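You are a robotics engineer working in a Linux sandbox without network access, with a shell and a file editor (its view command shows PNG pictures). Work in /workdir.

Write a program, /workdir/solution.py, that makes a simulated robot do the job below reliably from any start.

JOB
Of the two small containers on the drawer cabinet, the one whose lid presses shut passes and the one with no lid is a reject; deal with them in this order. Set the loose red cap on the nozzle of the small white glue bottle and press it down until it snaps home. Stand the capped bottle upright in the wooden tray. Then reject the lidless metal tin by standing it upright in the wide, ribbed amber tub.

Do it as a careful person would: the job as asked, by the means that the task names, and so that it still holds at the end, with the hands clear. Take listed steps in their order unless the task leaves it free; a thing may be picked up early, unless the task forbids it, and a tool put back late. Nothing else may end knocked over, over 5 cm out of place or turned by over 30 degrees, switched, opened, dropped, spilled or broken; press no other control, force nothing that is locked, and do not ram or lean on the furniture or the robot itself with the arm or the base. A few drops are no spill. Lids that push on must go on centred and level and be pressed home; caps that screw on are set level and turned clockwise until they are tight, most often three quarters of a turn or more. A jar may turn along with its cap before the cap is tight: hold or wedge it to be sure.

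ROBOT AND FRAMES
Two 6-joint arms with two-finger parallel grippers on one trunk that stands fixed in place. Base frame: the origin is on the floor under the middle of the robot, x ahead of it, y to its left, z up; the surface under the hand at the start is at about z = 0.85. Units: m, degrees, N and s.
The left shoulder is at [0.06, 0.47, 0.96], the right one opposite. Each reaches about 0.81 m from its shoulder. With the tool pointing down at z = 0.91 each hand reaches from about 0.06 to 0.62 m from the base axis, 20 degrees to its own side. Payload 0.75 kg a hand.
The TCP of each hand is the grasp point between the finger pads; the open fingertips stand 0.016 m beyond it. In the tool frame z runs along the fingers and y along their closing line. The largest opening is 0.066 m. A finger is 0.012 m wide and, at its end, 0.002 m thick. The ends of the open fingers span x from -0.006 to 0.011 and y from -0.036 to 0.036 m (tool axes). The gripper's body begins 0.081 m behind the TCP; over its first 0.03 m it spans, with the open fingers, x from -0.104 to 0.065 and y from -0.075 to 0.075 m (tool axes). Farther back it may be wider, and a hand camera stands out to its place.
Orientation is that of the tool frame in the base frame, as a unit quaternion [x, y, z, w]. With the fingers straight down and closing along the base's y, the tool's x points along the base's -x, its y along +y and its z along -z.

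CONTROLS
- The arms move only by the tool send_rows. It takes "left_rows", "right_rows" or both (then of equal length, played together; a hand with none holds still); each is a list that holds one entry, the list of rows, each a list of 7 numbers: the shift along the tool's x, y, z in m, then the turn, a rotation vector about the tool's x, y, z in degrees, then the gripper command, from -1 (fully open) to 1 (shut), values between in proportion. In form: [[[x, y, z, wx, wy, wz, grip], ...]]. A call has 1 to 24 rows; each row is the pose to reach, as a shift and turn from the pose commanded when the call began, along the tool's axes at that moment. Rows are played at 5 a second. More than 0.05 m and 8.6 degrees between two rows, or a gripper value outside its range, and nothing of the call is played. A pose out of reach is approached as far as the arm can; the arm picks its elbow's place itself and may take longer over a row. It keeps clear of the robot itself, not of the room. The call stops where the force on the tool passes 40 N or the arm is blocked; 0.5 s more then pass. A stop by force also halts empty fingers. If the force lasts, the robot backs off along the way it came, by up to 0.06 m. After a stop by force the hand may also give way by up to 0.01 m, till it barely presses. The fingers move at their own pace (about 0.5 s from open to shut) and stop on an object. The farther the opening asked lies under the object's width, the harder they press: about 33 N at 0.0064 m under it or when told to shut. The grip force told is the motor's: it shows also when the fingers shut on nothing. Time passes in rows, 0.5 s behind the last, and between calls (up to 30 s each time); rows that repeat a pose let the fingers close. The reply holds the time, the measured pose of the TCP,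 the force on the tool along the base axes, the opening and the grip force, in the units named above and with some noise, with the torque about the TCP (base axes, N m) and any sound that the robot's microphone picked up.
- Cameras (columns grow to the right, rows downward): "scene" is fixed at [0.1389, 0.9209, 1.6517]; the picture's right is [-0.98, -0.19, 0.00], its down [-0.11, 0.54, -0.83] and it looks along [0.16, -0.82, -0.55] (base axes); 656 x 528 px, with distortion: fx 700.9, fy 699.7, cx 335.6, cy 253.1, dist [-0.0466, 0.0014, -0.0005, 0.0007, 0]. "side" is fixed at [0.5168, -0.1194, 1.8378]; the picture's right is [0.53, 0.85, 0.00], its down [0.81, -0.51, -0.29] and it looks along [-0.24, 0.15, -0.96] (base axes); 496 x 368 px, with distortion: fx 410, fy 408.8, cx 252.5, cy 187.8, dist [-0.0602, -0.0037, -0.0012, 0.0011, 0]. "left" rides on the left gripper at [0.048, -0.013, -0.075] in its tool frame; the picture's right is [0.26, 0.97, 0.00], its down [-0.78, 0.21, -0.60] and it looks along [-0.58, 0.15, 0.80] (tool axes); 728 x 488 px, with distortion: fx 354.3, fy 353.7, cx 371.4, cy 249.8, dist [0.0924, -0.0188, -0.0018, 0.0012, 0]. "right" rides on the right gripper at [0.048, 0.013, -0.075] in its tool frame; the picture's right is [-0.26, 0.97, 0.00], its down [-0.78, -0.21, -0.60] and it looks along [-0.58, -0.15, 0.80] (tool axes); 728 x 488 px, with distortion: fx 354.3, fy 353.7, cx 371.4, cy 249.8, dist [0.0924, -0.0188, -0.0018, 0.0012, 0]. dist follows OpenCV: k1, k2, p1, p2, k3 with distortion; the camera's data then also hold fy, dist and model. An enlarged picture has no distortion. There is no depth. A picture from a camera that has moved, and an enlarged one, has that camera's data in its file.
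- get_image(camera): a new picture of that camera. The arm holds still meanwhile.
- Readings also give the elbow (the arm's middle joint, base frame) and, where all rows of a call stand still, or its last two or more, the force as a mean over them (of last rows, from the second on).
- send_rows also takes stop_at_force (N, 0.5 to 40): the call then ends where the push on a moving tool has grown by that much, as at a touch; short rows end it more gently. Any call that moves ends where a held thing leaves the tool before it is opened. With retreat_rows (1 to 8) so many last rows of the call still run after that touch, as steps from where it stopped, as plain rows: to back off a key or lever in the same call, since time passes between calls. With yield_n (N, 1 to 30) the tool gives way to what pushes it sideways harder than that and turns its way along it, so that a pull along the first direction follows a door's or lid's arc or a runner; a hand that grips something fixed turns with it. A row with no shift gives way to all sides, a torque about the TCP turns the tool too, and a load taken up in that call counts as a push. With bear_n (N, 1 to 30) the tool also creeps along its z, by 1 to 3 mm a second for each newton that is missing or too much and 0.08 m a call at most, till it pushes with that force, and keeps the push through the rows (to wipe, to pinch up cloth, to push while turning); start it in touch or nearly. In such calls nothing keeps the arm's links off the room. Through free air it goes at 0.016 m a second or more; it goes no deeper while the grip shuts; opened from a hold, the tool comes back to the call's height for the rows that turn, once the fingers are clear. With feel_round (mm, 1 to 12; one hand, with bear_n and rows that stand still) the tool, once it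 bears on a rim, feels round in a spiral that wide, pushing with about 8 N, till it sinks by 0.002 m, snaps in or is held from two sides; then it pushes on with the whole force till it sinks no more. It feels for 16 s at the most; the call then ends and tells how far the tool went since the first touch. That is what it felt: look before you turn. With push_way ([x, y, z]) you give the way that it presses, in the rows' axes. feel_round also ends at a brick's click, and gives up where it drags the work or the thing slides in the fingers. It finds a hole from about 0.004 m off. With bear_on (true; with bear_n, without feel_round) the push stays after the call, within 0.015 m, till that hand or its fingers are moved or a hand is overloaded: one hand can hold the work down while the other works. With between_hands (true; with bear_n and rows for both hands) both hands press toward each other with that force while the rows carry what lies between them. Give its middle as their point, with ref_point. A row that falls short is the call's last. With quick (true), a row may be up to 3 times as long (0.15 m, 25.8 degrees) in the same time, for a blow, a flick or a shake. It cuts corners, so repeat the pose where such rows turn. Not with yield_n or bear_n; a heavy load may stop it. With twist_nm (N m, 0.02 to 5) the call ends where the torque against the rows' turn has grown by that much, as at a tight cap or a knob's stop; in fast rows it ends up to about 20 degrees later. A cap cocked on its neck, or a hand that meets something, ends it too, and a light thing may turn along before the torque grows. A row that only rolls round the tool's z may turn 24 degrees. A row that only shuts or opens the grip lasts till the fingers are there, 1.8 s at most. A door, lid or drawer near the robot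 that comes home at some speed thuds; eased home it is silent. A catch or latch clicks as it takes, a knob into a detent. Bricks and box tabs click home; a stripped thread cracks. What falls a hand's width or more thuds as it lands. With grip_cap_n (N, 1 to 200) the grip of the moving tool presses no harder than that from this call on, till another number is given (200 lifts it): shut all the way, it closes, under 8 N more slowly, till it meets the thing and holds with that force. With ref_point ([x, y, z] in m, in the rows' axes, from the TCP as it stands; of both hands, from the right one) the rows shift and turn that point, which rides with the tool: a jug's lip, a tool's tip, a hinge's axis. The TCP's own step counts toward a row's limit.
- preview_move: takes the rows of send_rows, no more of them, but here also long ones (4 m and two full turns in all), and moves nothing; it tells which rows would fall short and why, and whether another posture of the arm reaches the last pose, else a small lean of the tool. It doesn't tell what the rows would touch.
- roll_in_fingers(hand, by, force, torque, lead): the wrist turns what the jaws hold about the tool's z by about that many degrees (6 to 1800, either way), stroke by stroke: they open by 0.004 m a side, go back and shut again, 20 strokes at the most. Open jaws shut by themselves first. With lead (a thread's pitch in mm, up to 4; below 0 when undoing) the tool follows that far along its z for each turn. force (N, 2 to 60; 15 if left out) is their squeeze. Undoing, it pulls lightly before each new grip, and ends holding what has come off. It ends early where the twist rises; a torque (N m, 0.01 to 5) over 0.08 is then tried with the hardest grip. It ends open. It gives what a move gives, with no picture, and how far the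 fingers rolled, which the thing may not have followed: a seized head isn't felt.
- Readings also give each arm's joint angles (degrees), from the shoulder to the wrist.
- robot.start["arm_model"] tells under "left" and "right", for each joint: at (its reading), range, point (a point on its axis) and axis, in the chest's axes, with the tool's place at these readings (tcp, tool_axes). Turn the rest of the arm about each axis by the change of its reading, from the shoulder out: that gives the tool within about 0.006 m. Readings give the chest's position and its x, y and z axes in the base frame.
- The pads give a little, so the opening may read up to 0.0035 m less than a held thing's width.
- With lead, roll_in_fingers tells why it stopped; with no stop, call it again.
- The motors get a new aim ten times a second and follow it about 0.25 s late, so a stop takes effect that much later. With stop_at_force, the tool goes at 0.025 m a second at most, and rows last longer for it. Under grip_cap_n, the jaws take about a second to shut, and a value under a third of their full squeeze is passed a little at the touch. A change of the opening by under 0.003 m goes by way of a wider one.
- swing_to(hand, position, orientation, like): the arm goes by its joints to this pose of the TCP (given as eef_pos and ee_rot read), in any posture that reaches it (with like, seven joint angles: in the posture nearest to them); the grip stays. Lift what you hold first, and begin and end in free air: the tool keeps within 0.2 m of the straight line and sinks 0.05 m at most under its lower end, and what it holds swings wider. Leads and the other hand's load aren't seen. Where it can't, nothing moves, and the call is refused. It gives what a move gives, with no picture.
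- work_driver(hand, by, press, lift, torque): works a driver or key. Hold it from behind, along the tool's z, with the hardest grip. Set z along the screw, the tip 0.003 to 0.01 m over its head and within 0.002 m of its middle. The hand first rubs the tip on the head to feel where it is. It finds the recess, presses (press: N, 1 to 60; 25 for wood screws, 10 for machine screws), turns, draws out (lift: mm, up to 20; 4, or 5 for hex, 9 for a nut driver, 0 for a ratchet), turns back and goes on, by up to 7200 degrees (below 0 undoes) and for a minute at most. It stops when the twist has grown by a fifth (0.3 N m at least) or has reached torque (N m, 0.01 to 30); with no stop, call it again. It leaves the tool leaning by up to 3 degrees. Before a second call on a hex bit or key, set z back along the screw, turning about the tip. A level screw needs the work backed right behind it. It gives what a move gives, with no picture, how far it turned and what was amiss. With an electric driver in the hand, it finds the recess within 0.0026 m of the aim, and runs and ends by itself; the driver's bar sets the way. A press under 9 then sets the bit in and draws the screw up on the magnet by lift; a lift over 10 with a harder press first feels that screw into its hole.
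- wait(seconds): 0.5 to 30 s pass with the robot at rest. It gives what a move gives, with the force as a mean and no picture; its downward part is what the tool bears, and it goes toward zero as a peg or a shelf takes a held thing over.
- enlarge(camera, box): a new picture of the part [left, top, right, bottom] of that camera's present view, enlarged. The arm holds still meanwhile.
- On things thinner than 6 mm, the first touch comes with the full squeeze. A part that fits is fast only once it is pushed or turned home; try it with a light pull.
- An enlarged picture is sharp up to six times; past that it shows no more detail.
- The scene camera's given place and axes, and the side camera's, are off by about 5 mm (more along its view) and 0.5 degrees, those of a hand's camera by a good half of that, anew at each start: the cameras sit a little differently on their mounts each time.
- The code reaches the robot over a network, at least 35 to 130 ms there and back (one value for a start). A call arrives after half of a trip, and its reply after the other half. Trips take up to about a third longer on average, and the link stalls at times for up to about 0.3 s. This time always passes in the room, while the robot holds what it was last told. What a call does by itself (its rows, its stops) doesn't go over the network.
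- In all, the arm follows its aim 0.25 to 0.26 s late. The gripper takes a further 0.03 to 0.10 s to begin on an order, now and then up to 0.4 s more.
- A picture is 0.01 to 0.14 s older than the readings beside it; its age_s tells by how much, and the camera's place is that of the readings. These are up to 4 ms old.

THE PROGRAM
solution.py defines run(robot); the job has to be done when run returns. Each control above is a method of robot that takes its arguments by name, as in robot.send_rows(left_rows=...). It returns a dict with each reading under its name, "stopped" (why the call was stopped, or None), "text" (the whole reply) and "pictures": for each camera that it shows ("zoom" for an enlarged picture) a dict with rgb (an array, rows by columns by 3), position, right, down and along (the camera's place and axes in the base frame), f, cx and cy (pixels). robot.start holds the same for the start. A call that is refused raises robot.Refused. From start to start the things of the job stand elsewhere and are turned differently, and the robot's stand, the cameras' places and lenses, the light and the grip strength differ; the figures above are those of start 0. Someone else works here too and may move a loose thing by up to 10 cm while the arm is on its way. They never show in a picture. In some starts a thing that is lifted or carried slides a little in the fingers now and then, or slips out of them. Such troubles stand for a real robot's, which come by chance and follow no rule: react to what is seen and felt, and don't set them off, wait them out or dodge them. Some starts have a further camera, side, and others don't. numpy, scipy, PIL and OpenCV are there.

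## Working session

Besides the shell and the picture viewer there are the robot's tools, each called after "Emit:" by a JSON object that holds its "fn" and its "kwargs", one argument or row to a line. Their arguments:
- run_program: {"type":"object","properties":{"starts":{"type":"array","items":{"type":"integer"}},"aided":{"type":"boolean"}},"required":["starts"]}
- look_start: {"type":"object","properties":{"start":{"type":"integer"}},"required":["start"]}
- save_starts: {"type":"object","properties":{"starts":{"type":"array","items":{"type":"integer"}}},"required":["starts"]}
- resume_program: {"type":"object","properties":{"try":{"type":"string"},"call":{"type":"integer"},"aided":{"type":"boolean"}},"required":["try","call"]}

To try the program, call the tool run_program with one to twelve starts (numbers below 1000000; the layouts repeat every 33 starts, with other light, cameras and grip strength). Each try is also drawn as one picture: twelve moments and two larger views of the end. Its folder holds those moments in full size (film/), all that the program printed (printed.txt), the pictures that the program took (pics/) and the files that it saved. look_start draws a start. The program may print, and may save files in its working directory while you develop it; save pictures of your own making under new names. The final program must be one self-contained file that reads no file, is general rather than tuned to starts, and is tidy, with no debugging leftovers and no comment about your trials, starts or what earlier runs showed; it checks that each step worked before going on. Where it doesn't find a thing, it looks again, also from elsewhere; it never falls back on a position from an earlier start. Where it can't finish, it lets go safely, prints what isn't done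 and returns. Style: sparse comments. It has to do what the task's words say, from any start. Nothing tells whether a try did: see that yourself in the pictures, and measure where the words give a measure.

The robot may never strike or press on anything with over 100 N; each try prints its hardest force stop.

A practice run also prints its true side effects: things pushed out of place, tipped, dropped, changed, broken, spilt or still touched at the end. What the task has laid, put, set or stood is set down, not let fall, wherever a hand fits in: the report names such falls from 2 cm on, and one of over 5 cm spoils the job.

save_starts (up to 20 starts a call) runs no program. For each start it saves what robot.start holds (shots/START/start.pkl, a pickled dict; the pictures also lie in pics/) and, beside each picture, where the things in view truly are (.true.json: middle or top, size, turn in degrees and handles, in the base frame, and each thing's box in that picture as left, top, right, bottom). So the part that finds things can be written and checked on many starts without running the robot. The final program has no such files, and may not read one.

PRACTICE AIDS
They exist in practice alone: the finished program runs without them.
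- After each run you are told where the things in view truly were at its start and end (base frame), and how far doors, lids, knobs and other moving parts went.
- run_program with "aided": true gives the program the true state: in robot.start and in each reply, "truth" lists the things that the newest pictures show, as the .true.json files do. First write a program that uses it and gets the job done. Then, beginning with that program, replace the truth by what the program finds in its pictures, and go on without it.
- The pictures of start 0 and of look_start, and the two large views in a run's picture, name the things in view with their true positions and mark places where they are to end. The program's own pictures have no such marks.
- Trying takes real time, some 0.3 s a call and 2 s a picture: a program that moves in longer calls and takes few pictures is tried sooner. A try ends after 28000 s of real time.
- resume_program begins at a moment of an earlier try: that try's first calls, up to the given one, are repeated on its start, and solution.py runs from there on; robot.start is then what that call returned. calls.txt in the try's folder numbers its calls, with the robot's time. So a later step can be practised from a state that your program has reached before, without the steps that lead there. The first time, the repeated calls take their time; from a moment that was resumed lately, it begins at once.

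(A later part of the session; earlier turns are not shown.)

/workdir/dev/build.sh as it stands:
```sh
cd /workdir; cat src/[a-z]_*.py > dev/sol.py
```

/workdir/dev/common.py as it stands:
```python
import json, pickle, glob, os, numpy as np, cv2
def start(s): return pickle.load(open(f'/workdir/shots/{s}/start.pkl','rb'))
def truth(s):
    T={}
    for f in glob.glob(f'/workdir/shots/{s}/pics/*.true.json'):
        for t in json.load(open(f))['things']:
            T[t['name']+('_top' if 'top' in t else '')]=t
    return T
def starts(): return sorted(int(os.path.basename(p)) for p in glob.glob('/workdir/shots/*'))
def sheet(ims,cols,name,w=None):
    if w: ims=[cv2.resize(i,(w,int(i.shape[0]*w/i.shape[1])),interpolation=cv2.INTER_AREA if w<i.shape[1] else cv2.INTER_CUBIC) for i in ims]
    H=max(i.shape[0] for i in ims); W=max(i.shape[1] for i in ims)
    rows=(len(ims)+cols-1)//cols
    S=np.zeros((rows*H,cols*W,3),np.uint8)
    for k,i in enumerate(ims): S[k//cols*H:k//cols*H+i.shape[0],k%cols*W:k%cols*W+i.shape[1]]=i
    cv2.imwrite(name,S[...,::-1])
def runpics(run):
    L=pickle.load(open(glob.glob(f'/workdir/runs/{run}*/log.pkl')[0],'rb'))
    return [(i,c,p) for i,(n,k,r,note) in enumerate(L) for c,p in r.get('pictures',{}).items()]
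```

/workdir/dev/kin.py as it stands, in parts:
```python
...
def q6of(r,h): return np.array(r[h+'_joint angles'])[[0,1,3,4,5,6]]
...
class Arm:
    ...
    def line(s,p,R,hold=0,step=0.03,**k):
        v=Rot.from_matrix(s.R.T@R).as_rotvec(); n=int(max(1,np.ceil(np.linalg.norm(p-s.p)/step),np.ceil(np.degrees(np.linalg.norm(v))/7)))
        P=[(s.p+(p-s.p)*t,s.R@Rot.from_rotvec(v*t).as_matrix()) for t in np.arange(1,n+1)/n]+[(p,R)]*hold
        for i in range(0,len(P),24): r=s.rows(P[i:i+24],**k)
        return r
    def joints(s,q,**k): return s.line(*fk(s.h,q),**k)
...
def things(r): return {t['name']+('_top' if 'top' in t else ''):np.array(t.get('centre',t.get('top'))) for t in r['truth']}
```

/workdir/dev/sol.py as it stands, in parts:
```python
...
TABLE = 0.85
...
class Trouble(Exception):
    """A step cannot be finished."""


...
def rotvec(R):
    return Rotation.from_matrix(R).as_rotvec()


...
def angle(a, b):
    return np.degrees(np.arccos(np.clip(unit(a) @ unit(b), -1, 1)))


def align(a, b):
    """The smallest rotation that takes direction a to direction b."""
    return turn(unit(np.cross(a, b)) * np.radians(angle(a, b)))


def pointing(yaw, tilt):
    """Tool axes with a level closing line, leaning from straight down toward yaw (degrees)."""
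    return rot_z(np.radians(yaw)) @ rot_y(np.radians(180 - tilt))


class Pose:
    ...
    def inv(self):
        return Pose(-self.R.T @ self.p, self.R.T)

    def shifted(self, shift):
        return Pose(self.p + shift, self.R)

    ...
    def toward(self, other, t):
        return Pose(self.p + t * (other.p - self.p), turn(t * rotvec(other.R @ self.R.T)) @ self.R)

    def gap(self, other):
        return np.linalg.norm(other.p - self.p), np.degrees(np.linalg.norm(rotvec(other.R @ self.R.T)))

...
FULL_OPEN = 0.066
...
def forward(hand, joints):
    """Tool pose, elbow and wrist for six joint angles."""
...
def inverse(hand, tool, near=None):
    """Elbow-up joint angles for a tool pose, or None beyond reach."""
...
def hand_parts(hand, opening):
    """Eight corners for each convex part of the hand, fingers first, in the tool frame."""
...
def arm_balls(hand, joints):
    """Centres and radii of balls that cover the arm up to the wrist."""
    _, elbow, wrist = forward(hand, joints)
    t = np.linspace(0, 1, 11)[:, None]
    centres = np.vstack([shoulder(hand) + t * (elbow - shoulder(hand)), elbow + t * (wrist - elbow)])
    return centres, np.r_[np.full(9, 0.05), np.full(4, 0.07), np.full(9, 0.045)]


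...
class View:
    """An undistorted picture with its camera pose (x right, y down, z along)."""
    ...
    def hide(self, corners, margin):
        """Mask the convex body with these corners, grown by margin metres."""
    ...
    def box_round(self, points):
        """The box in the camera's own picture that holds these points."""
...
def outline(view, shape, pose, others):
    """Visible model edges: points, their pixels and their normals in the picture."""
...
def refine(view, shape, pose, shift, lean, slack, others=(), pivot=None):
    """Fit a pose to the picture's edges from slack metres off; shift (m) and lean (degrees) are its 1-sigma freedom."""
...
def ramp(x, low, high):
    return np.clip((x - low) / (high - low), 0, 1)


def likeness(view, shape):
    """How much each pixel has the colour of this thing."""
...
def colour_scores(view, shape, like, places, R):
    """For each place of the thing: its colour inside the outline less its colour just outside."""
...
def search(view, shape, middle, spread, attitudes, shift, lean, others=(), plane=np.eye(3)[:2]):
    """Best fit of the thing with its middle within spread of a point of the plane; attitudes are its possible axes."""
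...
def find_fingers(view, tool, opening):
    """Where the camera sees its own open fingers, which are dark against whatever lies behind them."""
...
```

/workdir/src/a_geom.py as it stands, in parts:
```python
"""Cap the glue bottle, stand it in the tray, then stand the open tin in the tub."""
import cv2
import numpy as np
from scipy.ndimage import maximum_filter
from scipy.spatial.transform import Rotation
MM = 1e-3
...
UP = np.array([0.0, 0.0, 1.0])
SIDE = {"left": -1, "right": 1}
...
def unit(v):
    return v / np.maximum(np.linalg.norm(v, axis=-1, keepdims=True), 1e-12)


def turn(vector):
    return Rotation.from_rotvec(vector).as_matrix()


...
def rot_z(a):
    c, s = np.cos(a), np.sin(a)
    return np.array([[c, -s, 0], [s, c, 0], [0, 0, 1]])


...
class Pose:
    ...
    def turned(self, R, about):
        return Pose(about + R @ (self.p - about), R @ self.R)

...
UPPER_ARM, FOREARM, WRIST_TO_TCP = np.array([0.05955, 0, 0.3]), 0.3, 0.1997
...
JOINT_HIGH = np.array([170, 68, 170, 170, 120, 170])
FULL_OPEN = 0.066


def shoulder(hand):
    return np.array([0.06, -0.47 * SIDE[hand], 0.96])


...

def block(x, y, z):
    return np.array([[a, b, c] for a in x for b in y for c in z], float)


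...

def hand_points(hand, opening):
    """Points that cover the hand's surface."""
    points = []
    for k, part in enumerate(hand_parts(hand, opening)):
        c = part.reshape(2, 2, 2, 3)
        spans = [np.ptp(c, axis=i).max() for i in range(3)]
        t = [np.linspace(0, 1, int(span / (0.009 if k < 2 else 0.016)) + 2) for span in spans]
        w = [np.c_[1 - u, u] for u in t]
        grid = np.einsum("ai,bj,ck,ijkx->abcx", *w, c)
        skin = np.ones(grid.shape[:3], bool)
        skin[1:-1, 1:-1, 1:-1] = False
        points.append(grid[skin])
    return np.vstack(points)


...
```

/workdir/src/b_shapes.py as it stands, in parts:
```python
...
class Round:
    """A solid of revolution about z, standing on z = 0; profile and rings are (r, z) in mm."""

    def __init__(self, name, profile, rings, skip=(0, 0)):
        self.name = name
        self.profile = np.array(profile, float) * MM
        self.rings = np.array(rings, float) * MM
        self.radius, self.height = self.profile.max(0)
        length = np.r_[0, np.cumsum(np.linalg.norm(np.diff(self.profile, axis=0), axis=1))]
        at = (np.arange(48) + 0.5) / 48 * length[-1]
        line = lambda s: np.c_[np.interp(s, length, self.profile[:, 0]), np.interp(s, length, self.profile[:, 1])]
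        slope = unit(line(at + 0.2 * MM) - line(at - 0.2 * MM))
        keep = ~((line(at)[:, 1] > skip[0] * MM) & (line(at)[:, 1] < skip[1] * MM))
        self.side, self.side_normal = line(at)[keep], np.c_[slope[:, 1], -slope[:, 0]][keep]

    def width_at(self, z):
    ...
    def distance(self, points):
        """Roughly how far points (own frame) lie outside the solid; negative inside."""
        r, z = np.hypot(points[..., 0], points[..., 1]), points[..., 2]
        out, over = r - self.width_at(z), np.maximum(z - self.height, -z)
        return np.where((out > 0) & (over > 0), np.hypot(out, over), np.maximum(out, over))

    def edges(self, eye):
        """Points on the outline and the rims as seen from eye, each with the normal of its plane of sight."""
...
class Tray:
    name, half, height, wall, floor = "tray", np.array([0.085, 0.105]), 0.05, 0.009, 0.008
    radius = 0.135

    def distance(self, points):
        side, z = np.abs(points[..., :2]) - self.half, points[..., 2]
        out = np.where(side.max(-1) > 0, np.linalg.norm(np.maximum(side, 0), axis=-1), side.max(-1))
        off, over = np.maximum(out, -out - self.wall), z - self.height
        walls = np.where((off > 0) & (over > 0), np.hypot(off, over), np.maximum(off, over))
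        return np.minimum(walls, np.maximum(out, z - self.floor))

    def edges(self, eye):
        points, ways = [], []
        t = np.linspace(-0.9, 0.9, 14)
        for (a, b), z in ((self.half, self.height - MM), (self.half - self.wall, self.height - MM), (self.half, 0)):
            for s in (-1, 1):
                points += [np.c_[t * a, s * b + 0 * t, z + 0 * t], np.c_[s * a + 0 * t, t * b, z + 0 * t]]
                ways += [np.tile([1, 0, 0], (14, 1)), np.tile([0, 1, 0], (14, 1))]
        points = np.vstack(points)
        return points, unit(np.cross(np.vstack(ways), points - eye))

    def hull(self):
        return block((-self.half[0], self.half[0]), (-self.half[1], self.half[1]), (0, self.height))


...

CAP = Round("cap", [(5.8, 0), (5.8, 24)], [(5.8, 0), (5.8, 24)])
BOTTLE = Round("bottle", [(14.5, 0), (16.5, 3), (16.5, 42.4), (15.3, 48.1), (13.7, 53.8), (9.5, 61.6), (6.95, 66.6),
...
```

```bash
cd /workdir/dev; cat > t_stiff.py <<'E'
from viz import *
import kin
def jac(h,q):
    p,_,w=forward(h,q); J=[]
    for i in range(6):
        d=np.zeros(6); d[i]=1e-3; o,_,w2=forward(h,q+d)
        J.append(np.r_[w2-w,rotvec(o.R@p.R.T)]/np.radians(1e-3))
    return np.array(J).T
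L=pickle.load(open(f'/workdir/runs/004_start0/log.pkl','rb')); D=[];Tq=[]
for n,k,r,note in L:
    if n not in('wait','send_rows') or 'h' not in note: continue
    h=note['h']; q=kin.q6of(r,h); c=inverse(h,Pose(note['p'],note['R']),q)
    J=jac(h,q); F=np.array(r.get(h+'_mean force',r[h+'_force'])); T=np.array(r[h+'_wrist_torque'])
    D.append(c-q); Tq.append(-J.T@np.r_[F,T])
    if 30<len(D)<95: print(r['clock'],q,'D',c-q,'tau',Tq[-1],(forward(h,q)[0].p-r[h+'_eef_pos'])*1e3)
L=pickle.load(open(f'/workdir/runs/006_start1/log.pkl','rb'))
for n,k,r,note in L[:7]:
    for c,p in r.get('pictures',{}).items(): print(n,c,{a:(b.tolist() if hasattr(b,'tolist') else b) for a,b in p.items() if a!='rgb'})
E
python t_stiff.py
```

```text
45.0 [52.9 13.7 88.5 -0.8 45.8  1.3] D [-0.01 -2.34 -0.5   0.09 -0.16 -0.07] tau [ 0.21 -3.62  0.1  -0.07 -0.36 -0.04] [ 0.06 -0.21 -0.48]
46.2 [52.9 13.2 88.5 -0.7 45.7  1.3] D [-0.01 -2.34 -0.5  -0.01 -0.06 -0.07] tau [-0.36 -3.74  0.09  0.06 -0.22  0.01] [-0.01 -0.25 -0.59]
47.4 [52.9 12.7 88.5 -0.9 45.7  1.3] D [-0.01 -2.34 -0.5   0.19 -0.06 -0.07] tau [ 0.05 -3.61  0.31 -0.08  0.16 -0.01] [ 0.02 -0.41 -0.58]
48.6 [52.9 11.7 88.5 -0.8 46.   1.3] D [-0.01 -2.34 -0.5   0.09 -0.36 -0.07] tau [-0.1  -3.7  -0.79  0.09  0.33  0.07] [ 0.09 -0.38 -0.47]
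49.8 [52.9 11.7 88.5 -0.9 45.7  1.3] D [-0.01 -0.34 -0.5   0.19 -0.06 -0.07] tau [ 0.08  1.15  0.55 -0.03  0.38 -0.01] [ 0.3  -0.23 -0.38]
53.4 [53.  11.7 88.4 -0.9 45.8  1.3] D [-0.11 -0.34 -0.4   0.19 -0.16 -0.07] tau [ 0.24  1.43 -0.38 -0.02  0.27 -0.01] [-0.27 -0.    0.33]
54.6 [53.  11.7 89.  -0.9 45.5  1.3] D [-0.11 -0.34 -0.5   0.19  0.14 -0.07] tau [0.17 1.15 1.73 0.03 0.12 0.03] [-0.44 -0.14  0.06]
55.9 [53.  11.7 89.  -0.9 45.8  1.3] D [-0.11 -0.34  0.    0.19 -0.16 -0.07] tau [-0.17  1.44  1.32 -0.03  0.33 -0.  ] [-0.16  0.36  0.58]
57.1 [53.  11.8 89.6 -0.9 45.8  1.3] D [-0.11 -0.44 -0.1   0.19 -0.16 -0.07] tau [ 0.17  1.37  1.75 -0.04  0.1   0.02] [-0.31 -0.14 -0.26]
58.3 [53.  11.8 90.  -0.9 45.7  1.3] D [-0.11 -0.44  0.    0.19 -0.06 -0.07] tau [ 0.31  1.65  1.42 -0.05  0.31 -0.02] [-0.    0.12  0.03]
59.5 [53.  11.8 90.4 -0.9 45.7  1.3] D [-0.11 -0.44 -0.15  0.19 -0.06 -0.07] tau [ 0.09  1.21  1.58 -0.01 -0.3  -0.  ] [-0.07 -0.07 -0.47]
60.8 [53.  11.8 91.1 -0.9 45.3  1.3] D [-0.11 -0.44 -0.6   0.19  0.34 -0.07] tau [0.01 1.08 1.25 0.02 0.17 0.  ] [-0.2 -0.2  0.5]
62.0 [53.  11.8 91.2 -0.9 45.6  1.3] D [-0.11 -0.44 -0.2   0.19  0.04 -0.07] tau [ 0.2   1.29  1.16 -0.02  0.37 -0.03] [-0.07 -0.05  0.56]
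63.2 [53.  11.8 91.3 -0.8 45.5  1.3] D [-0.11 -0.44 -0.8   0.09  0.14 -0.07] tau [-0.28  0.5   0.04  0.06 -0.4   0.03] [-0.45 -0.2   0.05]
64.4 [53.  11.8 91.  -0.8 45.8  1.3] D [-0.11 -0.44 -1.    0.09 -0.16 -0.07] tau [-0.22  0.94 -2.09  0.07  0.15  0.02] [-0.33 -0.02 -0.12]
65.6 [53.  11.8 90.8 -0.7 45.6  1.3] D [-0.11 -0.44 -1.3  -0.01  0.04 -0.07] tau [-0.22  0.57 -2.09  0.11 -0.37  0.06] [-0.38  0.27  0.53]
66.8 [52.9 11.9 89.9 -0.6 45.7  1.2] D [-0.01 -0.54 -0.9  -0.11 -0.06  0.03] tau [-0.36  1.14 -2.07  0.07  0.02  0.02] [ 0.32 -0.39 -0.49]
68.0 [52.9 11.9 89.3 -0.8 45.7  1.2] D [-0.01 -0.54 -0.8   0.09 -0.06  0.03] tau [ 0.17  1.51 -1.95 -0.08  0.3  -0.06] [-0.04  0.11 -0.28]
69.4 [52.9 11.9 88.7 -0.8 46.   1.2] D [-0.01 -0.54 -0.7   0.09 -0.36  0.03] tau [-0.28  1.12 -2.09  0.08  0.05  0.05] [ 0.25 -0.22 -0.22]
70.6 [52.9 11.9 88.6 -0.8 45.8  1.2] D [-0.01 -0.54 -1.1   0.09 -0.16  0.03] tau [-0.31  0.52 -1.71  0.09 -0.4   0.09] [ 0.23 -0.15  0.08]
71.8 [52.9 11.9 87.8 -0.7 45.8  1.2] D [-0.01 -0.54 -0.8  -0.01 -0.16  0.03] tau [-0.2   0.96 -1.87  0.08  0.32  0.05] [ 0.17 -0.17  0.16]
73.1 [52.9 11.9 86.8 -0.7 46.   1.1] D [-0.01 -0.54 -0.8  -0.01 -0.36  0.13] tau [-0.16  0.7  -2.19  0.07  0.03  0.02] [ 0.05 -0.08  0.22]
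74.3 [52.9 11.9 88.5 -0.7 45.6  1.1] D [-0.01 -0.54 -0.5  -0.01  0.04  0.13] tau [ 0.05  0.62  1.67 -0.06 -0.34 -0.04] [ 0.01 -0.52 -0.13]
77.9 [52.9 11.9 88.6 -0.7 45.5  1.1] D [-0.01 -0.54 -0.6  -0.01  0.14  0.13] tau [-0.07  0.47  1.35 -0.07 -0.24 -0.04] [-0.05  0.1   0.35]
79.1 [52.9 11.9 88.6 -0.4 45.6  1.1] D [-0.01 -0.54 -0.6   0.19  0.04  0.13] tau [ 0.06  0.72 -0.49  0.07  0.31  0.02] [ 0.08 -0.18 -0.05]
80.3 [52.9 11.9 88.6  0.3 45.6  1.1] D [-0.01 -0.54 -0.6  -0.01  0.04  0.13] tau [ 0.01  0.61 -0.34  0.09  0.23  0.06] [-0.21 -0.43  0.35]
81.5 [52.9 11.9 88.6  0.7 45.6  1.1] D [-0.01 -0.54 -0.6   0.09  0.04  0.13] tau [-0.1   0.7  -0.39  0.07  0.3   0.02] [-0.01 -0.23  0.46]
82.8 [52.9 12.  88.6  1.  45.6  1. ] D [-0.01 -0.64 -0.6   0.29  0.04  0.23] tau [ 0.11  0.93 -0.63  0.07  0.3   0.03] [-0.04 -0.19 -0.85]
84.0 [52.9 12.  88.5  1.4 45.6  0.9] D [-0.01 -0.64 -0.5   0.14  0.04  0.33] tau [-0.34  0.89 -0.63  0.06  0.31  0.03] [-0.1   0.32 -0.12]
85.2 [52.9 12.  88.5  1.8 45.6  1. ] D [-0.01 -0.64 -0.5  -0.01  0.04  0.23] tau [-0.13  1.05 -0.64  0.04  0.34  0.02] [-0.09 -0.08 -0.09]
86.4 [52.9 12.  88.5  2.3 45.6  0.8] D [-0.01 -0.64 -0.5  -0.01  0.04  0.43] tau [-0.26  1.   -0.75  0.07  0.31  0.03] [-0.18  0.08 -0.25]
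87.7 [52.8 12.  88.5  2.2 45.6  0.7] D [ 0.09 -0.64 -0.5  -0.41  0.04  0.53] tau [-0.23  0.59 -0.06 -0.11  0.17 -0.08] [ 0.06 -0.32 -0.16]
88.9 [52.8 12.  88.5  2.1 45.6  0.7] D [ 0.09 -0.64 -0.5  -0.81  0.04  0.53] tau [-0.14  0.48 -0.06 -0.15  0.16 -0.13] [-0.04 -0.27 -0.07]
90.1 [52.8 12.  88.5  1.1 45.6  0.8] D [ 0.09 -0.64 -0.5  -0.31  0.04  0.43] tau [-0.04  0.49  0.58 -0.07 -0.28 -0.04] [0.03 0.12 0.26]
91.3 [52.8 12.  88.5  0.9 45.6  0.8] D [ 0.09 -0.64 -0.5  -0.61  0.04  0.43] tau [-0.25  0.56  0.   -0.12  0.14 -0.12] [0.13 0.11 0.46]
92.5 [52.8 12.  88.5 -0.2 45.6  1. ] D [ 0.09 -0.64 -0.5  -0.01  0.04  0.23] tau [ 0.31  0.53  0.23 -0.04  0.01 -0.02] [ 0.11 -0.05  0.24]
93.8 [52.8 12.  88.5 -0.5 45.7  1. ] D [ 0.09 -0.64 -0.5  -0.21 -0.06  0.23] tau [ 0.28  0.57  0.25 -0.09  0.13 -0.05] [-0.17 -0.33  0.25]
95.0 [52.8 12.  88.5 -1.  45.7  1. ] D [ 0.09 -0.64 -0.5  -0.21 -0.06  0.23] tau [ 0.19  0.63  0.24 -0.04  0.14 -0.03] [-0.07 -0.18  0.37]
96.2 [52.8 12.  88.5 -1.4 45.7  1. ] D [ 0.09 -0.64 -0.5  -0.31 -0.06  0.23] tau [ 0.18  0.54  0.19 -0.12  0.15 -0.05] [ 0.02 -0.28  0.29]
97.4 [52.8 12.  88.5 -2.5 45.7  1.2] D [ 0.09 -0.64 -0.5  -0.21 -0.06  0.03] tau [ 0.2   0.53  0.28 -0.13 -0.01 -0.1 ] [ 0.12 -0.32  0.68]
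98.6 [52.8 12.1 88.5 -1.  45.6  1.1] D [ 0.09 -0.74 -0.5   0.29  0.04  0.13] tau [0.27 0.72 1.13 0.1  0.35 0.07] [ 0.26 -0.26 -0.16]
102.4 [52.9 12.1 88.6 -0.9 45.6  1.1] D [-0.01 -0.74 -0.6   0.19  0.04  0.13] tau [0.06 0.52 0.1  0.1  0.27 0.1 ] [-0.6   0.04 -0.57]
103.6 [52.9 12.1 88.6 -0.9 45.9  1.1] D [-0.01 -0.74 -0.6   0.19  0.24  0.13] tau [ 0.08  0.08  0.63 -0.02  0.14  0.02] [-0.22  0.24 -0.45]
104.8 [52.9 12.1 88.6 -0.9 46.2  1.1] D [-0.01 -0.74 -0.6   0.19  0.44  0.13] tau [ 0.41  0.17  0.9  -0.05  0.36 -0.03] [-0.14  0.03 -0.12]
106.0 [52.9 12.1 88.6 -0.6 47.   1.1] D [-0.01 -0.74 -0.6  -0.11  0.14  0.13] tau [-0.25  0.42 -0.    0.09  0.36  0.03] [-0.04 -0.3  -0.14]
107.3 [52.9 12.1 88.6 -0.6 47.3  1.1] D [-0.01 -0.74 -0.6  -0.11  0.34  0.13] tau [-0.14  0.42  0.29 -0.03  0.26 -0.01] [-0.07 -0.01  0.  ]
108.5 [52.9 12.1 88.6 -0.6 47.7  1.1] D [-0.01 -0.74 -0.6  -0.11  0.19  0.13] tau [ 0.01  0.51 -0.59  0.03  0.37 -0.01] [ 0.13  0.04 -0.23]
109.7 [52.9 12.1 88.6 -0.6 47.8  1.1] D [-0.01 -0.74 -0.6  -0.11  0.34  0.13] tau [ 0.04 -0.    0.51  0.02  0.28  0.01] [-0.05 -0.1  -0.31]
110.9 [52.9 12.1 88.6 -0.6 48.4  1.1] D [-0.01 -0.74 -0.6  -0.11  0.24  0.13] tau [ 0.05  0.48 -0.38 -0.02  0.37 -0.02] [-0.12 -0.13  0.  ]
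112.1 [52.9 12.1 88.6 -0.6 48.4  1.1] D [-0.01 -0.74 -0.6  -0.11 -0.26  0.13] tau [-0.3   0.62 -1.    0.07 -0.06  0.05] [-0.22 -0.23 -0.2 ]
113.4 [52.9 12.1 88.5 -0.8 48.2  1.1] D [-0.01 -0.74 -0.5   0.09 -0.56  0.13] tau [ 0.28  0.77 -1.2  -0.09 -0.29 -0.06] [-0.11 -0.05  0.06]
114.6 [52.9 12.1 88.5 -0.8 47.6  1.1] D [-0.01 -0.74 -0.5   0.09 -0.46  0.13] tau [-0.08  0.58 -0.59  0.06 -0.44  0.03] [-0.25 -0.02  0.26]
115.8 [52.9 12.1 88.5 -0.8 47.1  1.1] D [-0.01 -0.74 -0.5   0.09 -0.46  0.13] tau [-0.15  0.58 -0.53  0.13 -0.4   0.07] [-0.17 -0.03 -0.12]
117.0 [52.9 12.1 88.5 -0.7 46.3  1.1] D [-0.01 -0.74 -0.5  -0.01 -0.16  0.13] tau [-0.25  0.11  0.44  0.03 -0.42  0.03] [-0.28 -0.19 -0.02]
118.2 [52.9 12.1 88.7 -0.7 45.4  1. ] D [-0.01 -0.74 -0.7  -0.01  0.24  0.23] tau [-0.27  0.17  1.24  0.05 -0.03  0.03] [-0.39 -0.11  0.1 ]
119.4 [52.9 12.1 88.7 -0.6 45.4  1. ] D [-0.01 -0.74 -0.7  -0.11 -0.26  0.23] tau [-0.04  0.29 -0.24  0.06 -0.14  0.01] [-0.69  0.14  0.1 ]
120.7 [52.9 12.1 88.7 -0.6 44.8  1. ] D [-0.01 -0.74 -0.7  -0.11 -0.16  0.23] tau [-0.02  0.41  0.    0.05 -0.21  0.05] [-0.25 -0.07  0.07]
121.9 [52.9 12.1 88.7 -0.9 43.6  1.1] D [-0.01 -0.74 -0.7   0.19  0.04  0.13] tau [ 0.33  0.22  0.32 -0.07 -0.43 -0.04] [-0.14 -0.05  0.18]
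123.1 [52.9 12.1 88.7 -0.7 45.4  1.1] D [-0.01 -0.74 -0.7  -0.01  0.24  0.13] tau [ 0.1   0.26 -0.07 -0.07  0.36 -0.06] [-0.09 -0.21 -0.1 ]
126.7 [52.9 12.1 88.6 -0.7 45.4  1.1] D [-0.01 -0.74 -0.6  -0.01  0.24  0.13] tau [ 0.23  0.24 -0.44 -0.06  0.29 -0.03] [ 0.15 -0.1   0.41]
127.9 [52.9 12.1 88.6 -0.7 45.7  1.6] D [-0.01 -0.74 -0.6  -0.01 -0.06  0.13] tau [ 0.11  0.3  -1.08  0.1   0.19  0.05] [ 0.13 -0.2   0.33]
129.2 [52.9 12.1 88.6 -1.  45.7  2.3] D [-0.01 -0.74 -0.6   0.29 -0.06 -0.07] tau [ 0.29  0.33 -0.34 -0.07 -0.11 -0.03] [ 0.13 -0.15  0.64]
130.4 [52.9 12.1 88.6 -0.6 45.4  2.4] D [-0.01 -0.74 -0.6  -0.11  0.24  0.33] tau [-0.02  0.45  1.51  0.07  0.34  0.03] [ 0.35 -0.25  0.41]
131.6 [52.9 12.2 88.6 -0.6 45.6  2.9] D [-0.01 -0.84 -0.6  -0.11  0.04  0.33] tau [-0.05 -0.3  -0.31 -0.02 -0.34  0.02] [-0.24  0.47 -0.3 ]
start scene {'position': [0.4448, 0.7778, 1.9138], 'right': [-0.997, 0.0769, 0.0], 'down': [0.0585, 0.7594, -0.648], 'along': [-0.0498, -0.6461, -0.7617], 'f': 700.9, 'cx': 335.6, 'cy': 253.1, 'fy': 699.7, 'dist': [-0.0466, 0.0014, -0.0005, 0.0007, 0.0], 'model': 'radial', 'age_s': 0.042}
start right {'position': [0.2264, -0.0775, 1.1804], 'right': [0.2552, 0.9668, -0.0128], 'down': [0.7788, -0.1978, 0.5953], 'along': [0.5729, -0.1618, -0.8034], 'f': 354.3, 'cx': 371.4, 'cy': 249.8, 'fy': 353.7, 'dist': [0.0924, -0.0188, -0.0018, 0.0012, 0.0], 'model': 'radial', 'age_s': 0.029}
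start left {'position': [0.2197, 0.1012, 1.1805], 'right': [-0.2552, 0.9669, 0.0103], 'down': [0.7793, 0.1993, 0.5941], 'along': [0.5723, 0.1597, -0.8043], 'f': 354.3, 'cx': 371.4, 'cy': 249.8, 'fy': 353.7, 'dist': [0.0924, -0.0188, -0.0018, 0.0012, 0.0], 'model': 'radial', 'age_s': 0.017}
start side {'position': [0.5875, -0.2264, 1.8394], 'right': [0.8304, 0.5572, 0.0], 'down': [0.5239, -0.7808, -0.3404], 'along': [-0.1897, 0.2827, -0.9403], 'f': 465.1, 'cx': 252.5, 'cy': 187.8, 'fy': 463.7, 'dist': [-0.0602, -0.0037, -0.0012, 0.0011, 0.0], 'model': 'radial', 'age_s': 0.035}
get_image right {'position': [0.2972, -0.0456, 1.0745], 'right': [-0.6942, 0.7197, -0.0016], 'down': [0.5759, 0.5568, 0.5987], 'along': [0.4317, 0.4147, -0.801], 'f': 354.3, 'cx': 371.4, 'cy': 249.8, 'fy': 353.7, 'dist': [0.0924, -0.0188, -0.0018, 0.0012, 0.0], 'model': 'radial', 'age_s': 0.035}
enlarge zoom {'position': [0.2973, -0.0456, 1.0745], 'right': [-0.6942, 0.7198, -0.0016], 'down': [0.5759, 0.5567, 0.5987], 'along': [0.4317, 0.4147, -0.801], 'f': 750.7, 'cx': 348.3, 'cy': 402.1, 'age_s': 0.032}
```

```bash
cd /workdir
python - <<'E'
s=open('src/a_geom.py').read()
s=s.replace('''import cv2
import numpy as np
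''','''from functools import lru_cache

import cv2
import numpy as np
''')
s=s.replace('''def block(x, y, z):''','''def jacobian(hand, joints, point):
    """How a point that rides with the tool shifts (m) and turns (rad) for a degree of each joint."""
    tool, elbow, wrist = forward(hand, joints)
    s, across = SIDE[hand], rot_z(SIDE[hand] * np.radians(joints[0]))[:, 1]
    pitch = tool.R @ rot_z(-s * np.radians(joints[5]))[:, 1]
    axes = np.radians([s * UP, across, across, s * unit(wrist - elbow), pitch, s * tool.axis])
    return np.c_[np.cross(axes, point - np.array([shoulder(hand)] * 2 + [elbow] + [wrist] * 3)), axes].T


def stretch(hand, tool):
    return np.linalg.norm(tool.p - WRIST_TO_TCP * tool.axis - shoulder(hand))


def within_reach(hand, tool, pivot):
    """The pose, leaned about the pivot as far as it takes to bring the wrist within reach."""
    for _ in range(4):
        wrist = tool.p - WRIST_TO_TCP * tool.axis
        lever = np.cross(wrist - pivot, unit(shoulder(hand) - wrist))
        excess = max(stretch(hand, tool) - REACH, 0)
        tool = tool.turned(turn(unit(lever) * min(excess / max(np.linalg.norm(lever), 0.02), 0.2)), pivot)
    return tool


def block(x, y, z):''')
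s=s.replace("FULL_OPEN = 0.066\n","FULL_OPEN, REACH = 0.066, 0.594\n")
s=s.replace("def hand_points(hand, opening):","@lru_cache(maxsize=None)\ndef hand_points(hand, opening):")
open('src/a_geom.py','w').write(s)

s=open('src/b_shapes.py').read()
s=s.replace('''    """A solid of revolution about z, standing on z = 0; profile and rings are (r, z) in mm."""

    def __init__(self, name, profile, rings, skip=(0, 0)):
        self.name = name
''','''    """A solid of revolution about z, standing on z = 0; profile, rings and hollow are (r, z) in mm."""

    def __init__(self, name, error, profile, rings, hollow=None):
        self.name, self.error = name, error * MM
        self.bore, self.floor = np.array(hollow or (0, 0)) * MM
''')
s=s.replace('''        keep = ~((line(at)[:, 1] > skip[0] * MM) & (line(at)[:, 1] < skip[1] * MM))
        self.side, self.side_normal = line(at)[keep], np.c_[slope[:, 1], -slope[:, 0]][keep]
''','''        self.side, self.side_normal = line(at), np.c_[slope[:, 1], -slope[:, 0]]
''')
s=s.replace('''        return np.where((out > 0) & (over > 0), np.hypot(out, over), np.maximum(out, over))

    def edges''','''        solid = np.where((out > 0) & (over > 0), np.hypot(out, over), np.maximum(out, over))
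        if not self.bore:
            return solid
        inside = np.minimum(np.hypot(self.bore - r, np.maximum(over, 0)), z - self.floor)
        return np.where((r < self.bore) & (z > self.floor), inside, solid)

    def edges''')
s=s.replace('''    radius = 0.135
''','''    radius, error = 0.135, 1.5 * MM
''')
s=s.replace('''        return block((-self.half[0], self.half[0]), (-self.half[1], self.half[1]), (0, self.height))''','''        return block((-self.half[0], 0, self.half[0]), (-self.half[1], 0, self.half[1]), (0, self.height))''')
i=s.index('CAP = Round')
s=s[:i]+'''CAP = Round("cap", 0.08, [(5.8, 0), (5.8, 24)], [(5.8, 0), (5.8, 24)])
BOTTLE = Round("bottle", 0.2, [(14.5, 0), (16.5, 3), (16.5, 42.4), (15.3, 48.1), (13.7, 53.8), (9.5, 61.6),
                               (6.95, 66.6), (6.5, 74.2), (3, 78.4), (1.4, 102)], [(16.5, 7.2), (16.5, 38.6), (1.4, 102)])
TIN = Round("tin", 0.35, [(29.7, 0), (31.7, 3), (31.7, 100.3)], [(31.5, 2), (31, 100.3)], (29.5, 3))
TUB = Round("tub", 1.0, [(91.5, 0), (91.8, 12), (90, 75), (87.3, 112), (84, 114.5)],
            [(91.5, 1), (91, 37.8), (89.5, 75), (87.3, 112), (75.7, 113.3)], (75, 12))
TRAY = Tray()
'''
open('src/b_shapes.py','w').write(s)
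E
grep -n "hollow\|distance" src/c_view.py; ls shots/0/pics; cat shots/0/pics/000_scene.true.json | head -c 2500
```

```text
110:        out |= ((shape.distance(way) < -0.02 * shape.radius) & (far > 0.05 * span)).any(1)
000_left.json
000_left.png
000_left.true.json
000_right.json
000_right.png
000_right.true.json
000_scene.json
000_scene.png
000_scene.true.json
000_side.json
000_side.png
000_side.true.json
{"time_s": 0.0, "things": [{"name": "labelled thin-glue bottle", "centre": [0.306, 0.008, 0.902], "size": [0.033, 0.033, 0.104], "yaw": -41.0, "tilt": 0, "foot_top_z": [0.85, 0.954], "box": [339, 290, 358, 344]}, {"name": "wooden tray", "top": [0.435, -0.19, 0.858], "size": [0.19, 0.15], "yaw": 88.0}, {"name": "swab tin", "centre": [0.33, 0.156, 0.9], "size": [0.064, 0.064, 0.1], "yaw": 150.0, "tilt": 0, "foot_top_z": [0.85, 0.95], "box": [293, 335, 336, 410]}, {"name": "wax tub", "top": [0.562, 0.107, 0.862], "size": [0.12, 0.12], "yaw": 56.0}, {"name": "nozzle cap", "centre": [0.315, 0.05, 0.862], "size": [0.012, 0.012, 0.024], "yaw": 90.0, "tilt": 0, "foot_top_z": [0.85, 0.874], "box": [335, 341, 343, 356]}, {"name": "wooden tray", "centre": [0.435, -0.19, 0.875], "size": [0.21, 0.17, 0.05], "yaw": 90.0, "tilt": 0, "foot_top_z": [0.85, 0.9], "box": [245, 216, 354, 303]}, {"name": "amber glue tub", "centre": [0.562, 0.107, 0.907], "size": [0.184, 0.184, 0.115], "yaw": 56.0, "tilt": 0, "foot_top_z": [0.85, 0.965], "box": [124, 272, 244, 395]}, {"name": "lid", "centre": [0.48, 0.47, 1.033], "size": [0.038, 0.038, 0.016], "yaw": -100.0, "tilt": 0, "foot_top_z": [1.025, 1.041], "box": [101, 442, 138, 478]}, {"name": "top abrasives cabinet drawer", "centre": [0.471, -0.03, 0.719], "handles": [[0.267, -0.03, 0.736]], "moves": "slides", "axis": [-1.0, 0.0, 0.0], "now": 0.0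, "shut_open": [0.0, 0.385], "box": [305, 338, 383, 483]}]}
```

```bash
cd /workdir; sed -i 's/\[(31.5, 2), (31, 100.3)\], (29.5, 3))/[(31.5, 2), (31, 100.3)])/' src/b_shapes.py
cat > src/e_bodies.py <<'E'


# ---------------------------------------------------------------- what is where

class Body:
    """A camera or a thing, placed in the room or riding with an arm; slot is its place in the filter's state."""

    def __init__(self, slot, local=None, arm=None, pivot=(0, 0, 0)):
        self.slot, self.local, self.arm, self.pivot = slot, local, arm, np.array(pivot, float)

    @property
    def pose(self):
        return self.arm.tool * self.local if self.arm else self.local

    @property
    def middle(self):
        return self.pose(self.pivot)

    def motion(self, point):
        """How a point of this body shifts and turns with the filter's state."""
        M, R = np.zeros((6, STATE)), self.arm.tool.R if self.arm else np.eye(3)
        M[:, self.slot] = np.block([[R, np.cross(R.T, point - self.middle).T], [0 * R, R]])
        if self.arm:
            M[:, self.arm.slot] = jacobian(self.arm.hand, self.arm.joints + self.arm.offsets, point)
        return M

    def correct(self, step):
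        self.local = self.local.turned(turn(step[3:]), self.local(self.pivot)).shifted(step[:3])


class Thing(Body):
    def __init__(self, slot, shape):
        super().__init__(slot, pivot=(0, 0, shape.height / 2))
        self.shape = shape

    @property
    def upright(self):
        return angle(self.pose.axis, UP) < 12


class Camera(Body):
    def __init__(self, slot, name, picture, arm):
        self.name, self.lens = name, View(picture)
        super().__init__(slot, arm.tool.inv() * self.lens.pose if arm else self.lens.pose, arm)
        self.told = self.local


STATE = 66
SLOTS = [slice(k, k + 6) for k in range(0, STATE, 6)]


class Filter:
    """A Kalman filter over the arms' joint errors, the cameras' mounts and the things' poses."""

    def __init__(self):
        self.spread = np.zeros((STATE, STATE))

    def reset(self, slot, sigma):
        self.spread[slot], self.spread[:, slot] = 0, 0
        self.loosen(slot, sigma)

    def loosen(self, slot, sigma):
        self.spread[slot, slot] += np.diag(np.square(sigma))

    def doubt(self, H):
        return H @ self.spread @ H.T

    def update(self, H, miss, noise):
        gain = np.linalg.solve(self.doubt(H) + noise, H @ self.spread).T
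        keep = np.eye(STATE) - gain @ H
        self.spread = keep @ self.spread @ keep.T + gain @ noise @ gain.T
        return gain @ miss


def sigmas(shift, lean):
    return np.r_[np.broadcast_to(shift, 3), np.radians(np.broadcast_to(lean, 3))]


def measurement(view, thing, fit):
    """The fitted pose less the expected one, and the covariance of the fit."""
    shape, pose = thing.shape, thing.pose
    sight = fit.pose(thing.pivot) - view.pose.p
    far, sight = np.linalg.norm(sight), unit(sight)
    error = np.hypot(shape.error, 0.3 * far / view.f) / max(fit.support * fit.seen, 0.2)
    noise = 4 * np.linalg.inv(fit.info)
    noise[:3, :3] += (error + 0.0004 * far) ** 2 * np.eye(3)
    noise[:3, :3] += (far * error / max(shape.radius, 0.3 * shape.height)) ** 2 * np.outer(sight, sight)
    noise[3:, 3:] += (2.5 * error / max(shape.height, shape.radius)) ** 2 * np.eye(3)
    if shape is TRAY:
        lean = rotvec(fit.pose.R @ pose.R.T)
    else:
        lean = rotvec(align(pose.axis, fit.pose.axis))
        noise[3:, 3:] += 100 * np.outer(pose.axis, pose.axis)
    return np.r_[fit.pose(thing.pivot) - thing.middle, lean], noise
E
cat > src/f_arm.py <<'E'


# ---------------------------------------------------------------- moving an arm

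class Arm:
    """Moves in true poses: offsets are the true joints less the read ones, and each joint is led by its friction."""
    STIFFNESS = np.array([0.9, 2.6, 3.5, 0.18, 0.65, 0.18])

    def __init__(self, rig, hand, slot):
        self.rig, self.hand, self.slot = rig, hand, slot
        self.offsets, self.trim = np.zeros(6), np.zeros((2, 6))
        self.joints, self.command, self.grip = None, None, -1.0

    @property
    def tool(self):
        return forward(self.hand, self.joints + self.offsets)[0]

    def read(self, reply):
        joints, place = np.delete(reply[self.hand + "_joint angles"], 2), np.array(reply[self.hand + "_eef_pos"])
        J = jacobian(self.hand, joints, place)[:3]
        self.moved_to(joints + J.T @ np.linalg.solve(J @ J.T + 4e-6 * np.eye(3), place - forward(self.hand, joints)[0].p))
        self.opening, self.squeeze = reply[self.hand + "_gripper_width"], reply[self.hand + "_finger_force"]
        self.force = np.array(reply.get(self.hand + "_mean force", reply[self.hand + "_force"]))

    def moved_to(self, joints):
        if self.joints is not None:
            way = np.abs(joints - self.joints)
            drift = 0.012 * way + 0.008 * way.max() + 0.08 * ramp(way, 0.15, 1.0)
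            self.rig.filter.loosen(self.slot, drift * [0.6, 0.8, 0.8, 1.6, 1.4, 2.0])
        self.joints = joints

    def joints_for(self, tool):
        joints = inverse(self.hand, tool)
        if joints is None:
            raise Trouble("a pose is out of reach")
        return joints - self.offsets

    def lead(self, joints, way):
        """How far the command must run ahead of each joint that moves this way (-1 to 1; 0 holds it)."""
        out = np.linalg.norm((forward(self.hand, joints)[2] - shoulder(self.hand))[:2])
        low = np.array([-0.13, -0.25 - 5.2 * out, -1.0, -0.3, -0.4, -0.35]) + self.trim[0]
        high = np.array([0.13, -0.2, -0.05, 0.3, 0.4, 0.35]) + self.trim[1]
        return (high + low) / 2 + way * (high - low) / 2

    def send(self, commands, **options):
        """Play joint commands as rows; says why the last call stopped, if it did."""
        poses = [self.command]
        for joints in commands:
            last, pose = poses[-1], forward(self.hand, joints)[0]
            shift, rotation = last.gap(pose)
            n = int(max(shift / 0.045, rotation / 8)) + 1
            poses += [last.toward(pose, (k + 1) / n) for k in range(n)]
        for first in range(1, len(poses), 24):
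            steps = [self.command.inv() * pose for pose in poses[first:first + 24]]
            rows = [[*step.p.tolist(), *np.degrees(rotvec(step.R)).tolist(), self.grip] for step in steps]
            reply = self.rig.call("send_rows", **{self.hand + "_rows": [rows]}, **options)
            self.command = self.command * steps[-1]
            if reply["stopped"]:
                self.command = forward(self.hand, self.joints + self.lead(self.joints, 0))[0]
                return reply["stopped"]

    def anchor(self):
        """Make the commanded pose known again; the hand must be in free air."""
        self.command = forward(self.hand, self.joints + self.lead(self.joints, 0))[0]
        self.rig.call("swing_to", hand=self.hand, position=self.command.p.tolist(),
                      orientation=Rotation.from_matrix(self.command.R).as_quat().tolist())

    def run(self, track, pace, learn=True):
        """Ease along a track of read joint angles at about pace metres a row, and come to rest at its end."""
        track = np.vstack([self.joints, track])
        poses = [forward(self.hand, joints)[0] for joints in track]
        steps = [max(shift, rotation * 0.004) for shift, rotation in map(Pose.gap, poses, poses[1:])]
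        along = np.r_[0, np.cumsum(np.maximum(steps, 1e-7))]
        n = int(np.ceil(along[-1] / pace)) + 1
        at = lambda s: np.array([np.interp(s * along[-1], along, track[:, j]) for j in range(6)]).T
        t = np.arange(n + 1) / n
        s = t * t * (3 - 2 * t)
        rows, ways = at(s), np.clip((at(s + 0.02) - at(s - 0.02)) / 0.04 / 0.03, -1, 1)
        ways[0] *= 0.7
        commands = [joints + self.lead(joints, way) for joints, way in zip(rows, ways)]
        stopped = self.send(commands + commands[-1:] * 2 + [rows[-1] + self.lead(rows[-1], 0)])
        if stopped:
            raise Stopped(stopped)
        if learn:
            short = np.clip(rows[-1] - self.joints, -0.4, 0.4)
            self.trim += 0.7 * short * [ways[-1] <= -1, ways[-1] >= 1]
            self.trim = np.clip(self.trim, -0.8, 0.8)

    def follow(self, poses, pace=0.018, **options):
        self.run([self.joints_for(pose) for pose in poses], pace, **options)

    def line(self, goal, pace=0.018, **options):
        self.follow(straight(self.tool, goal), pace, **options)

    def settle(self, goal, within, pace=0.006):
        for _ in range(5):
            shift, rotation = self.tool.gap(goal)
            if shift < within and rotation < 0.6:
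                break
            self.line(goal, pace)

    def set_opening(self, opening, **options):
        self.grip = float(np.clip(1 - 2 * opening / FULL_OPEN, -1, 1))
        self.rig.call("send_rows", **{self.hand + "_rows": [[[0.0] * 6 + [self.grip]] * 3]}, **options)


def straight(start, goal):
    shift, rotation = start.gap(goal)
    n = int(max(shift / 0.012, rotation / 4)) + 1
    return [start.toward(goal, (k + 1) / n) for k in range(n)]
E
python - <<'E'
s=open('/workdir/src/a_geom.py').read()
s=s.replace('''    """A step cannot be finished."""
''','''    """A step has gone wrong."""


class Stopped(Trouble):
    """The robot ended a move early."""
''')
open('/workdir/src/a_geom.py','w').write(s)
E
cat > src/g_rig.py <<'E'


# ---------------------------------------------------------------- looking

class Rig:
    """The robot with its cameras, and all that is known about the things."""

    def __init__(self, robot):
        self.robot, self.filter, self.heard = robot, Filter(), ""
        slots = iter(SLOTS)
        self.arms = {hand: Arm(self, hand, next(slots)) for hand in SIDE}
        self.things = [Thing(next(slots), shape) for shape in (TUB, TRAY, TIN, BOTTLE, CAP)]
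        self.tub, self.tray, self.tin, self.bottle, self.cap = self.things
        for arm in self.arms.values():
            arm.read(robot.start)
            self.filter.reset(arm.slot, [1.0, 1.0, 1.0, 3.0, 2.5, 4.0])
        self.cameras = {name: Camera(next(slots), name, picture, self.arms.get(name))
                        for name, picture in robot.start["pictures"].items()}
        for camera in self.cameras.values():
            self.filter.reset(camera.slot, sigmas(0.004, 0.3) if camera.arm else sigmas(0.007, 0.5))

    def call(self, control, **arguments):
        reply = getattr(self.robot, control)(**arguments)
        if "pictures" not in reply or not reply["pictures"]:
            self.heard += reply["text"]
            for arm in self.arms.values():
                arm.read(reply)
        return reply

    def view(self, camera, points=None):
        """A new picture, enlarged round the points if given, placed as well as is known and with the robot masked."""
        if points is None:
            picture = self.call("get_image", camera=camera.name)["pictures"][camera.name]
        else:
            camera.lens.pose = camera.pose
            picture = self.call("enlarge", camera=camera.name, box=camera.lens.box_round(points))["pictures"]["zoom"]
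        view = View(picture, camera.lens.wood)
        if camera.arm:
            joints = inverse(camera.name, view.pose * camera.told.inv(), camera.arm.joints)
            if joints is not None and np.abs(joints - camera.arm.joints).max() < 1:
                camera.arm.moved_to(joints)
        return self.masked(view, camera)

    def masked(self, view, camera):
        view.pose = camera.pose
        for arm in self.arms.values():
            parts = arm.tool(hand_parts(arm.hand, arm.opening))
            for part in parts[:2] if arm is camera.arm else parts:
                view.hide(part, 0.0005 if arm is camera.arm else 0.002)
            if arm is not camera.arm:
                for centre, radius in zip(*arm_balls(arm.hand, arm.joints + arm.offsets)):
                    view.hide(centre + block(*[(-0.55 * radius, 0.55 * radius)] * 3), 0)
        return view

    def calibrate(self, camera, view):
        """Place a hand's camera by how it sees its own open fingers."""
        fit = find_fingers(view, camera.arm.tool, camera.arm.opening)
        if fit.support < 0.93:
            return False
        camera.local = fit.pose.inv() * view.pose
        self.filter.reset(camera.slot, sigmas(0.0004, 0.2))
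        return True

    def others(self, thing):
        return [(t.shape, t.pose) for t in self.things if t is not thing and t.local]

    def relation(self, camera, thing):
        return thing.motion(thing.middle) - camera.motion(thing.middle)

    def in_sight(self, view, thing):
        return outline(view, thing.shape, thing.pose, self.others(thing))[3]

    def absorb(self, view, camera, thing, fit):
        miss, noise = measurement(view, thing, fit)
        step = self.filter.update(self.relation(camera, thing), miss, noise)
        for arm in self.arms.values():
            arm.offsets = arm.offsets + step[arm.slot]
        for body in [*self.cameras.values(), *self.things]:
            if body.local:
                body.correct(step[body.slot])
        view.pose = camera.pose

    def surprise(self, view, camera, thing, fit):
        miss, noise = measurement(view, thing, fit)
        return np.sqrt(miss @ np.linalg.solve(self.filter.doubt(self.relation(camera, thing)) + noise, miss))

    def confirm(self, view, camera, thing):
        """Fit the thing near where it is expected; says whether it is there."""
        shape, pose, others = thing.shape, thing.pose, self.others(thing)
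        doubt = self.filter.doubt(self.relation(camera, thing))
        across = view.pose.R[:, :2].T
        off = np.sqrt(np.linalg.eigvalsh(across @ doubt[:3, :3] @ across.T).max())
        shift = 3 * np.sqrt(np.diag(doubt)[:3]) + 0.004
        lean = np.minimum(3 * np.degrees(np.sqrt(np.diag(doubt)[3:])) + 2, 15)
        fit = refine(view, shape, pose, shift, lean, min(2 * off + 0.001, 0.3 * shape.radius + 0.001), others)
        fit.colour = colour_scores(view, shape, likeness(view, shape), fit.pose.p[None], fit.pose.R)[0]
        if fit.support < 0.8 or fit.colour < 0.3:
            found = search(view, shape, thing.middle, 3 * off + 0.004 + 0.3 * shape.radius, [pose.R], shift, lean, others, across)
            fit = max(fit, found, key=lambda f: f.merit)
        self.trace(view, camera, thing, fit)
        if fit.support < 0.45 or fit.colour < 0.12 or self.surprise(view, camera, thing, fit) > 7:
            return False
        self.absorb(view, camera, thing, fit)
        return True

    def trace(self, *a):
        pass

    def put(self, thing, pose, sigma):
        """Take the thing as resting at this pose, give or take sigma metres."""
        thing.local, thing.arm = pose, None
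        self.filter.reset(thing.slot, sigmas([sigma, sigma, 0.0003], [0.1, 0.1, 10]))

    def take(self, thing, arm):
        thing.local, thing.arm = arm.tool.inv() * thing.pose, arm
        self.filter.reset(thing.slot, sigmas(0.0015, 3))

    def look(self, camera, things=None, points=None):
        """Take a picture and confirm the things in it; gives for each that should show whether it does."""
        view = self.view(camera, points)
        return {thing: self.confirm(view, camera, thing) for thing in things or self.things
                if thing.local and self.in_sight(view, thing) > 0.3}

    def seek(self, view, camera, thing, middle, spread):
        """Search the bench top for the upright thing."""
        shape = thing.shape
        attitudes = [rot_z(a) for a in np.radians(np.arange(-90, 90, 15))] if shape is TRAY else [np.eye(3)]
        loose = camera.arm is not None
        return search(view, shape, np.r_[middle[:2], TABLE + shape.height / 2], spread, attitudes,
                      [0.02, 0.02, 0.012 if loose else 0.003], [3, 3, 10] if loose else [0.3, 0.3, 10], self.others(thing))

    def adopt(self, view, camera, thing, fit):
        yaw = np.arctan2(fit.pose.R[1, 0], fit.pose.R[0, 0])
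        self.put(thing, Pose([*fit.pose.p[:2], TABLE], rot_z(yaw)), 0.05)
        self.absorb(view, camera, thing, fit)
E
cat > dev/wrap.py <<'E'
"""dev-only: logging wrapper and traces."""
import pickle, time, sys, os, numpy as np, cv2
np.set_printoptions(precision=2,suppress=True,linewidth=220)
NAMES={'cap':'nozzle cap','bottle':'labelled thin-glue bottle','tin':'swab tin','tub':'amber glue tub','tray':'wooden tray'}
class Log:
    def __init__(s,robot): s.r=robot; s.log=[('start',{},robot.start,{})]; s.start=robot.start; s.Refused=robot.Refused; s.truth={}; s.keep(robot.start)
    def keep(s,r):
        for t in r.get('truth',[]):
            if 'centre' in t: s.truth[t['name']]=t
    def __getattr__(s,n):
        def f(**k):
            out=getattr(s.r,n)(**k); s.log.append((n,k,out,{})); s.keep(out)
            if out.get('stopped'): print(f'   [{len(s.log)-1}] STOPPED',out['stopped'])
            for l in out.get('text','').split('\n'):
                if any(w in l.lower() for w in ('sound','click','thud','heard','snap')): print(f'   [{len(s.log)-1}] SOUND',l)
            return out
        return f
    def save(s): pickle.dump(s.log,open('log.pkl','wb'))
    def true(s,name): return s.truth.get(NAMES[name])
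def install(S,verbose=True):
    os.makedirs('tr',exist_ok=True)
    def trace(rig,view,camera,thing,fit):
        n=len(rig.robot.log)-1
        if fit.pose is None or fit.info is None:
            if verbose: print(f'   [{n}] {camera.name} {thing.shape.name} none')
            return
        miss,noise=S.measurement(view,thing,fit)
        if verbose: print(f'   [{n}] {camera.name} f{view.f:.0f} {thing.shape.name} s{fit.support:.2f} c{fit.colour:.2f} v{fit.seen:.2f} miss',miss[:3]*1e3,np.degrees(miss[3:]),f'z{rig.surprise(view,camera,thing,fit):.1f}')
        if getattr(rig,'_n',None)!=n:
            rig._n=n; rig._im=view.rgb.copy(); m=view.open==0; rig._im[m]=rig._im[m]//2+np.array([0,0,70],np.uint8)
        for pose,col in ((thing.pose,(255,255,0)),(fit.pose,(0,255,0))):
            for u,v in S.outline(view,thing.shape,pose,rig.others(thing))[1]: cv2.circle(rig._im,(int(u*16),int(v*16)),16,col,-1,cv2.LINE_AA,4)
        cv2.imwrite(f'tr/{n:03d}_{camera.name}.jpg',rig._im[...,::-1])
    S.Rig.trace=trace
E
sh dev/build.sh; cd dev; python - <<'E'
from sol import *
q=np.array([50,10,90,20,50,-30.])
for h in SIDE:
    t=forward(h,q)[0]; pt=t([.01,.02,.03]); J=[]
    for i in range(6):
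        d=np.zeros(6); d[i]=1e-4; o=forward(h,q+d)[0]; J.append(np.r_[o([.01,.02,.03])-pt,rotvec(o.R@t.R.T)]/1e-4)
    print(np.abs(np.array(J).T-jacobian(h,q,pt)).max())
t=Pose([.67,.07,1.08],pointing(-33,40)); o=within_reach('left',t,t.p-[0,0,.1]); print(stretch('left',t),stretch('left',o),t.gap(o))
E
```

```text
6.480027242225517e-09
6.665246435506866e-09
0.6601705832489175 0.5940000000000002 (np.float64(0.023669750006946762), np.float64(13.593661355566802))
```

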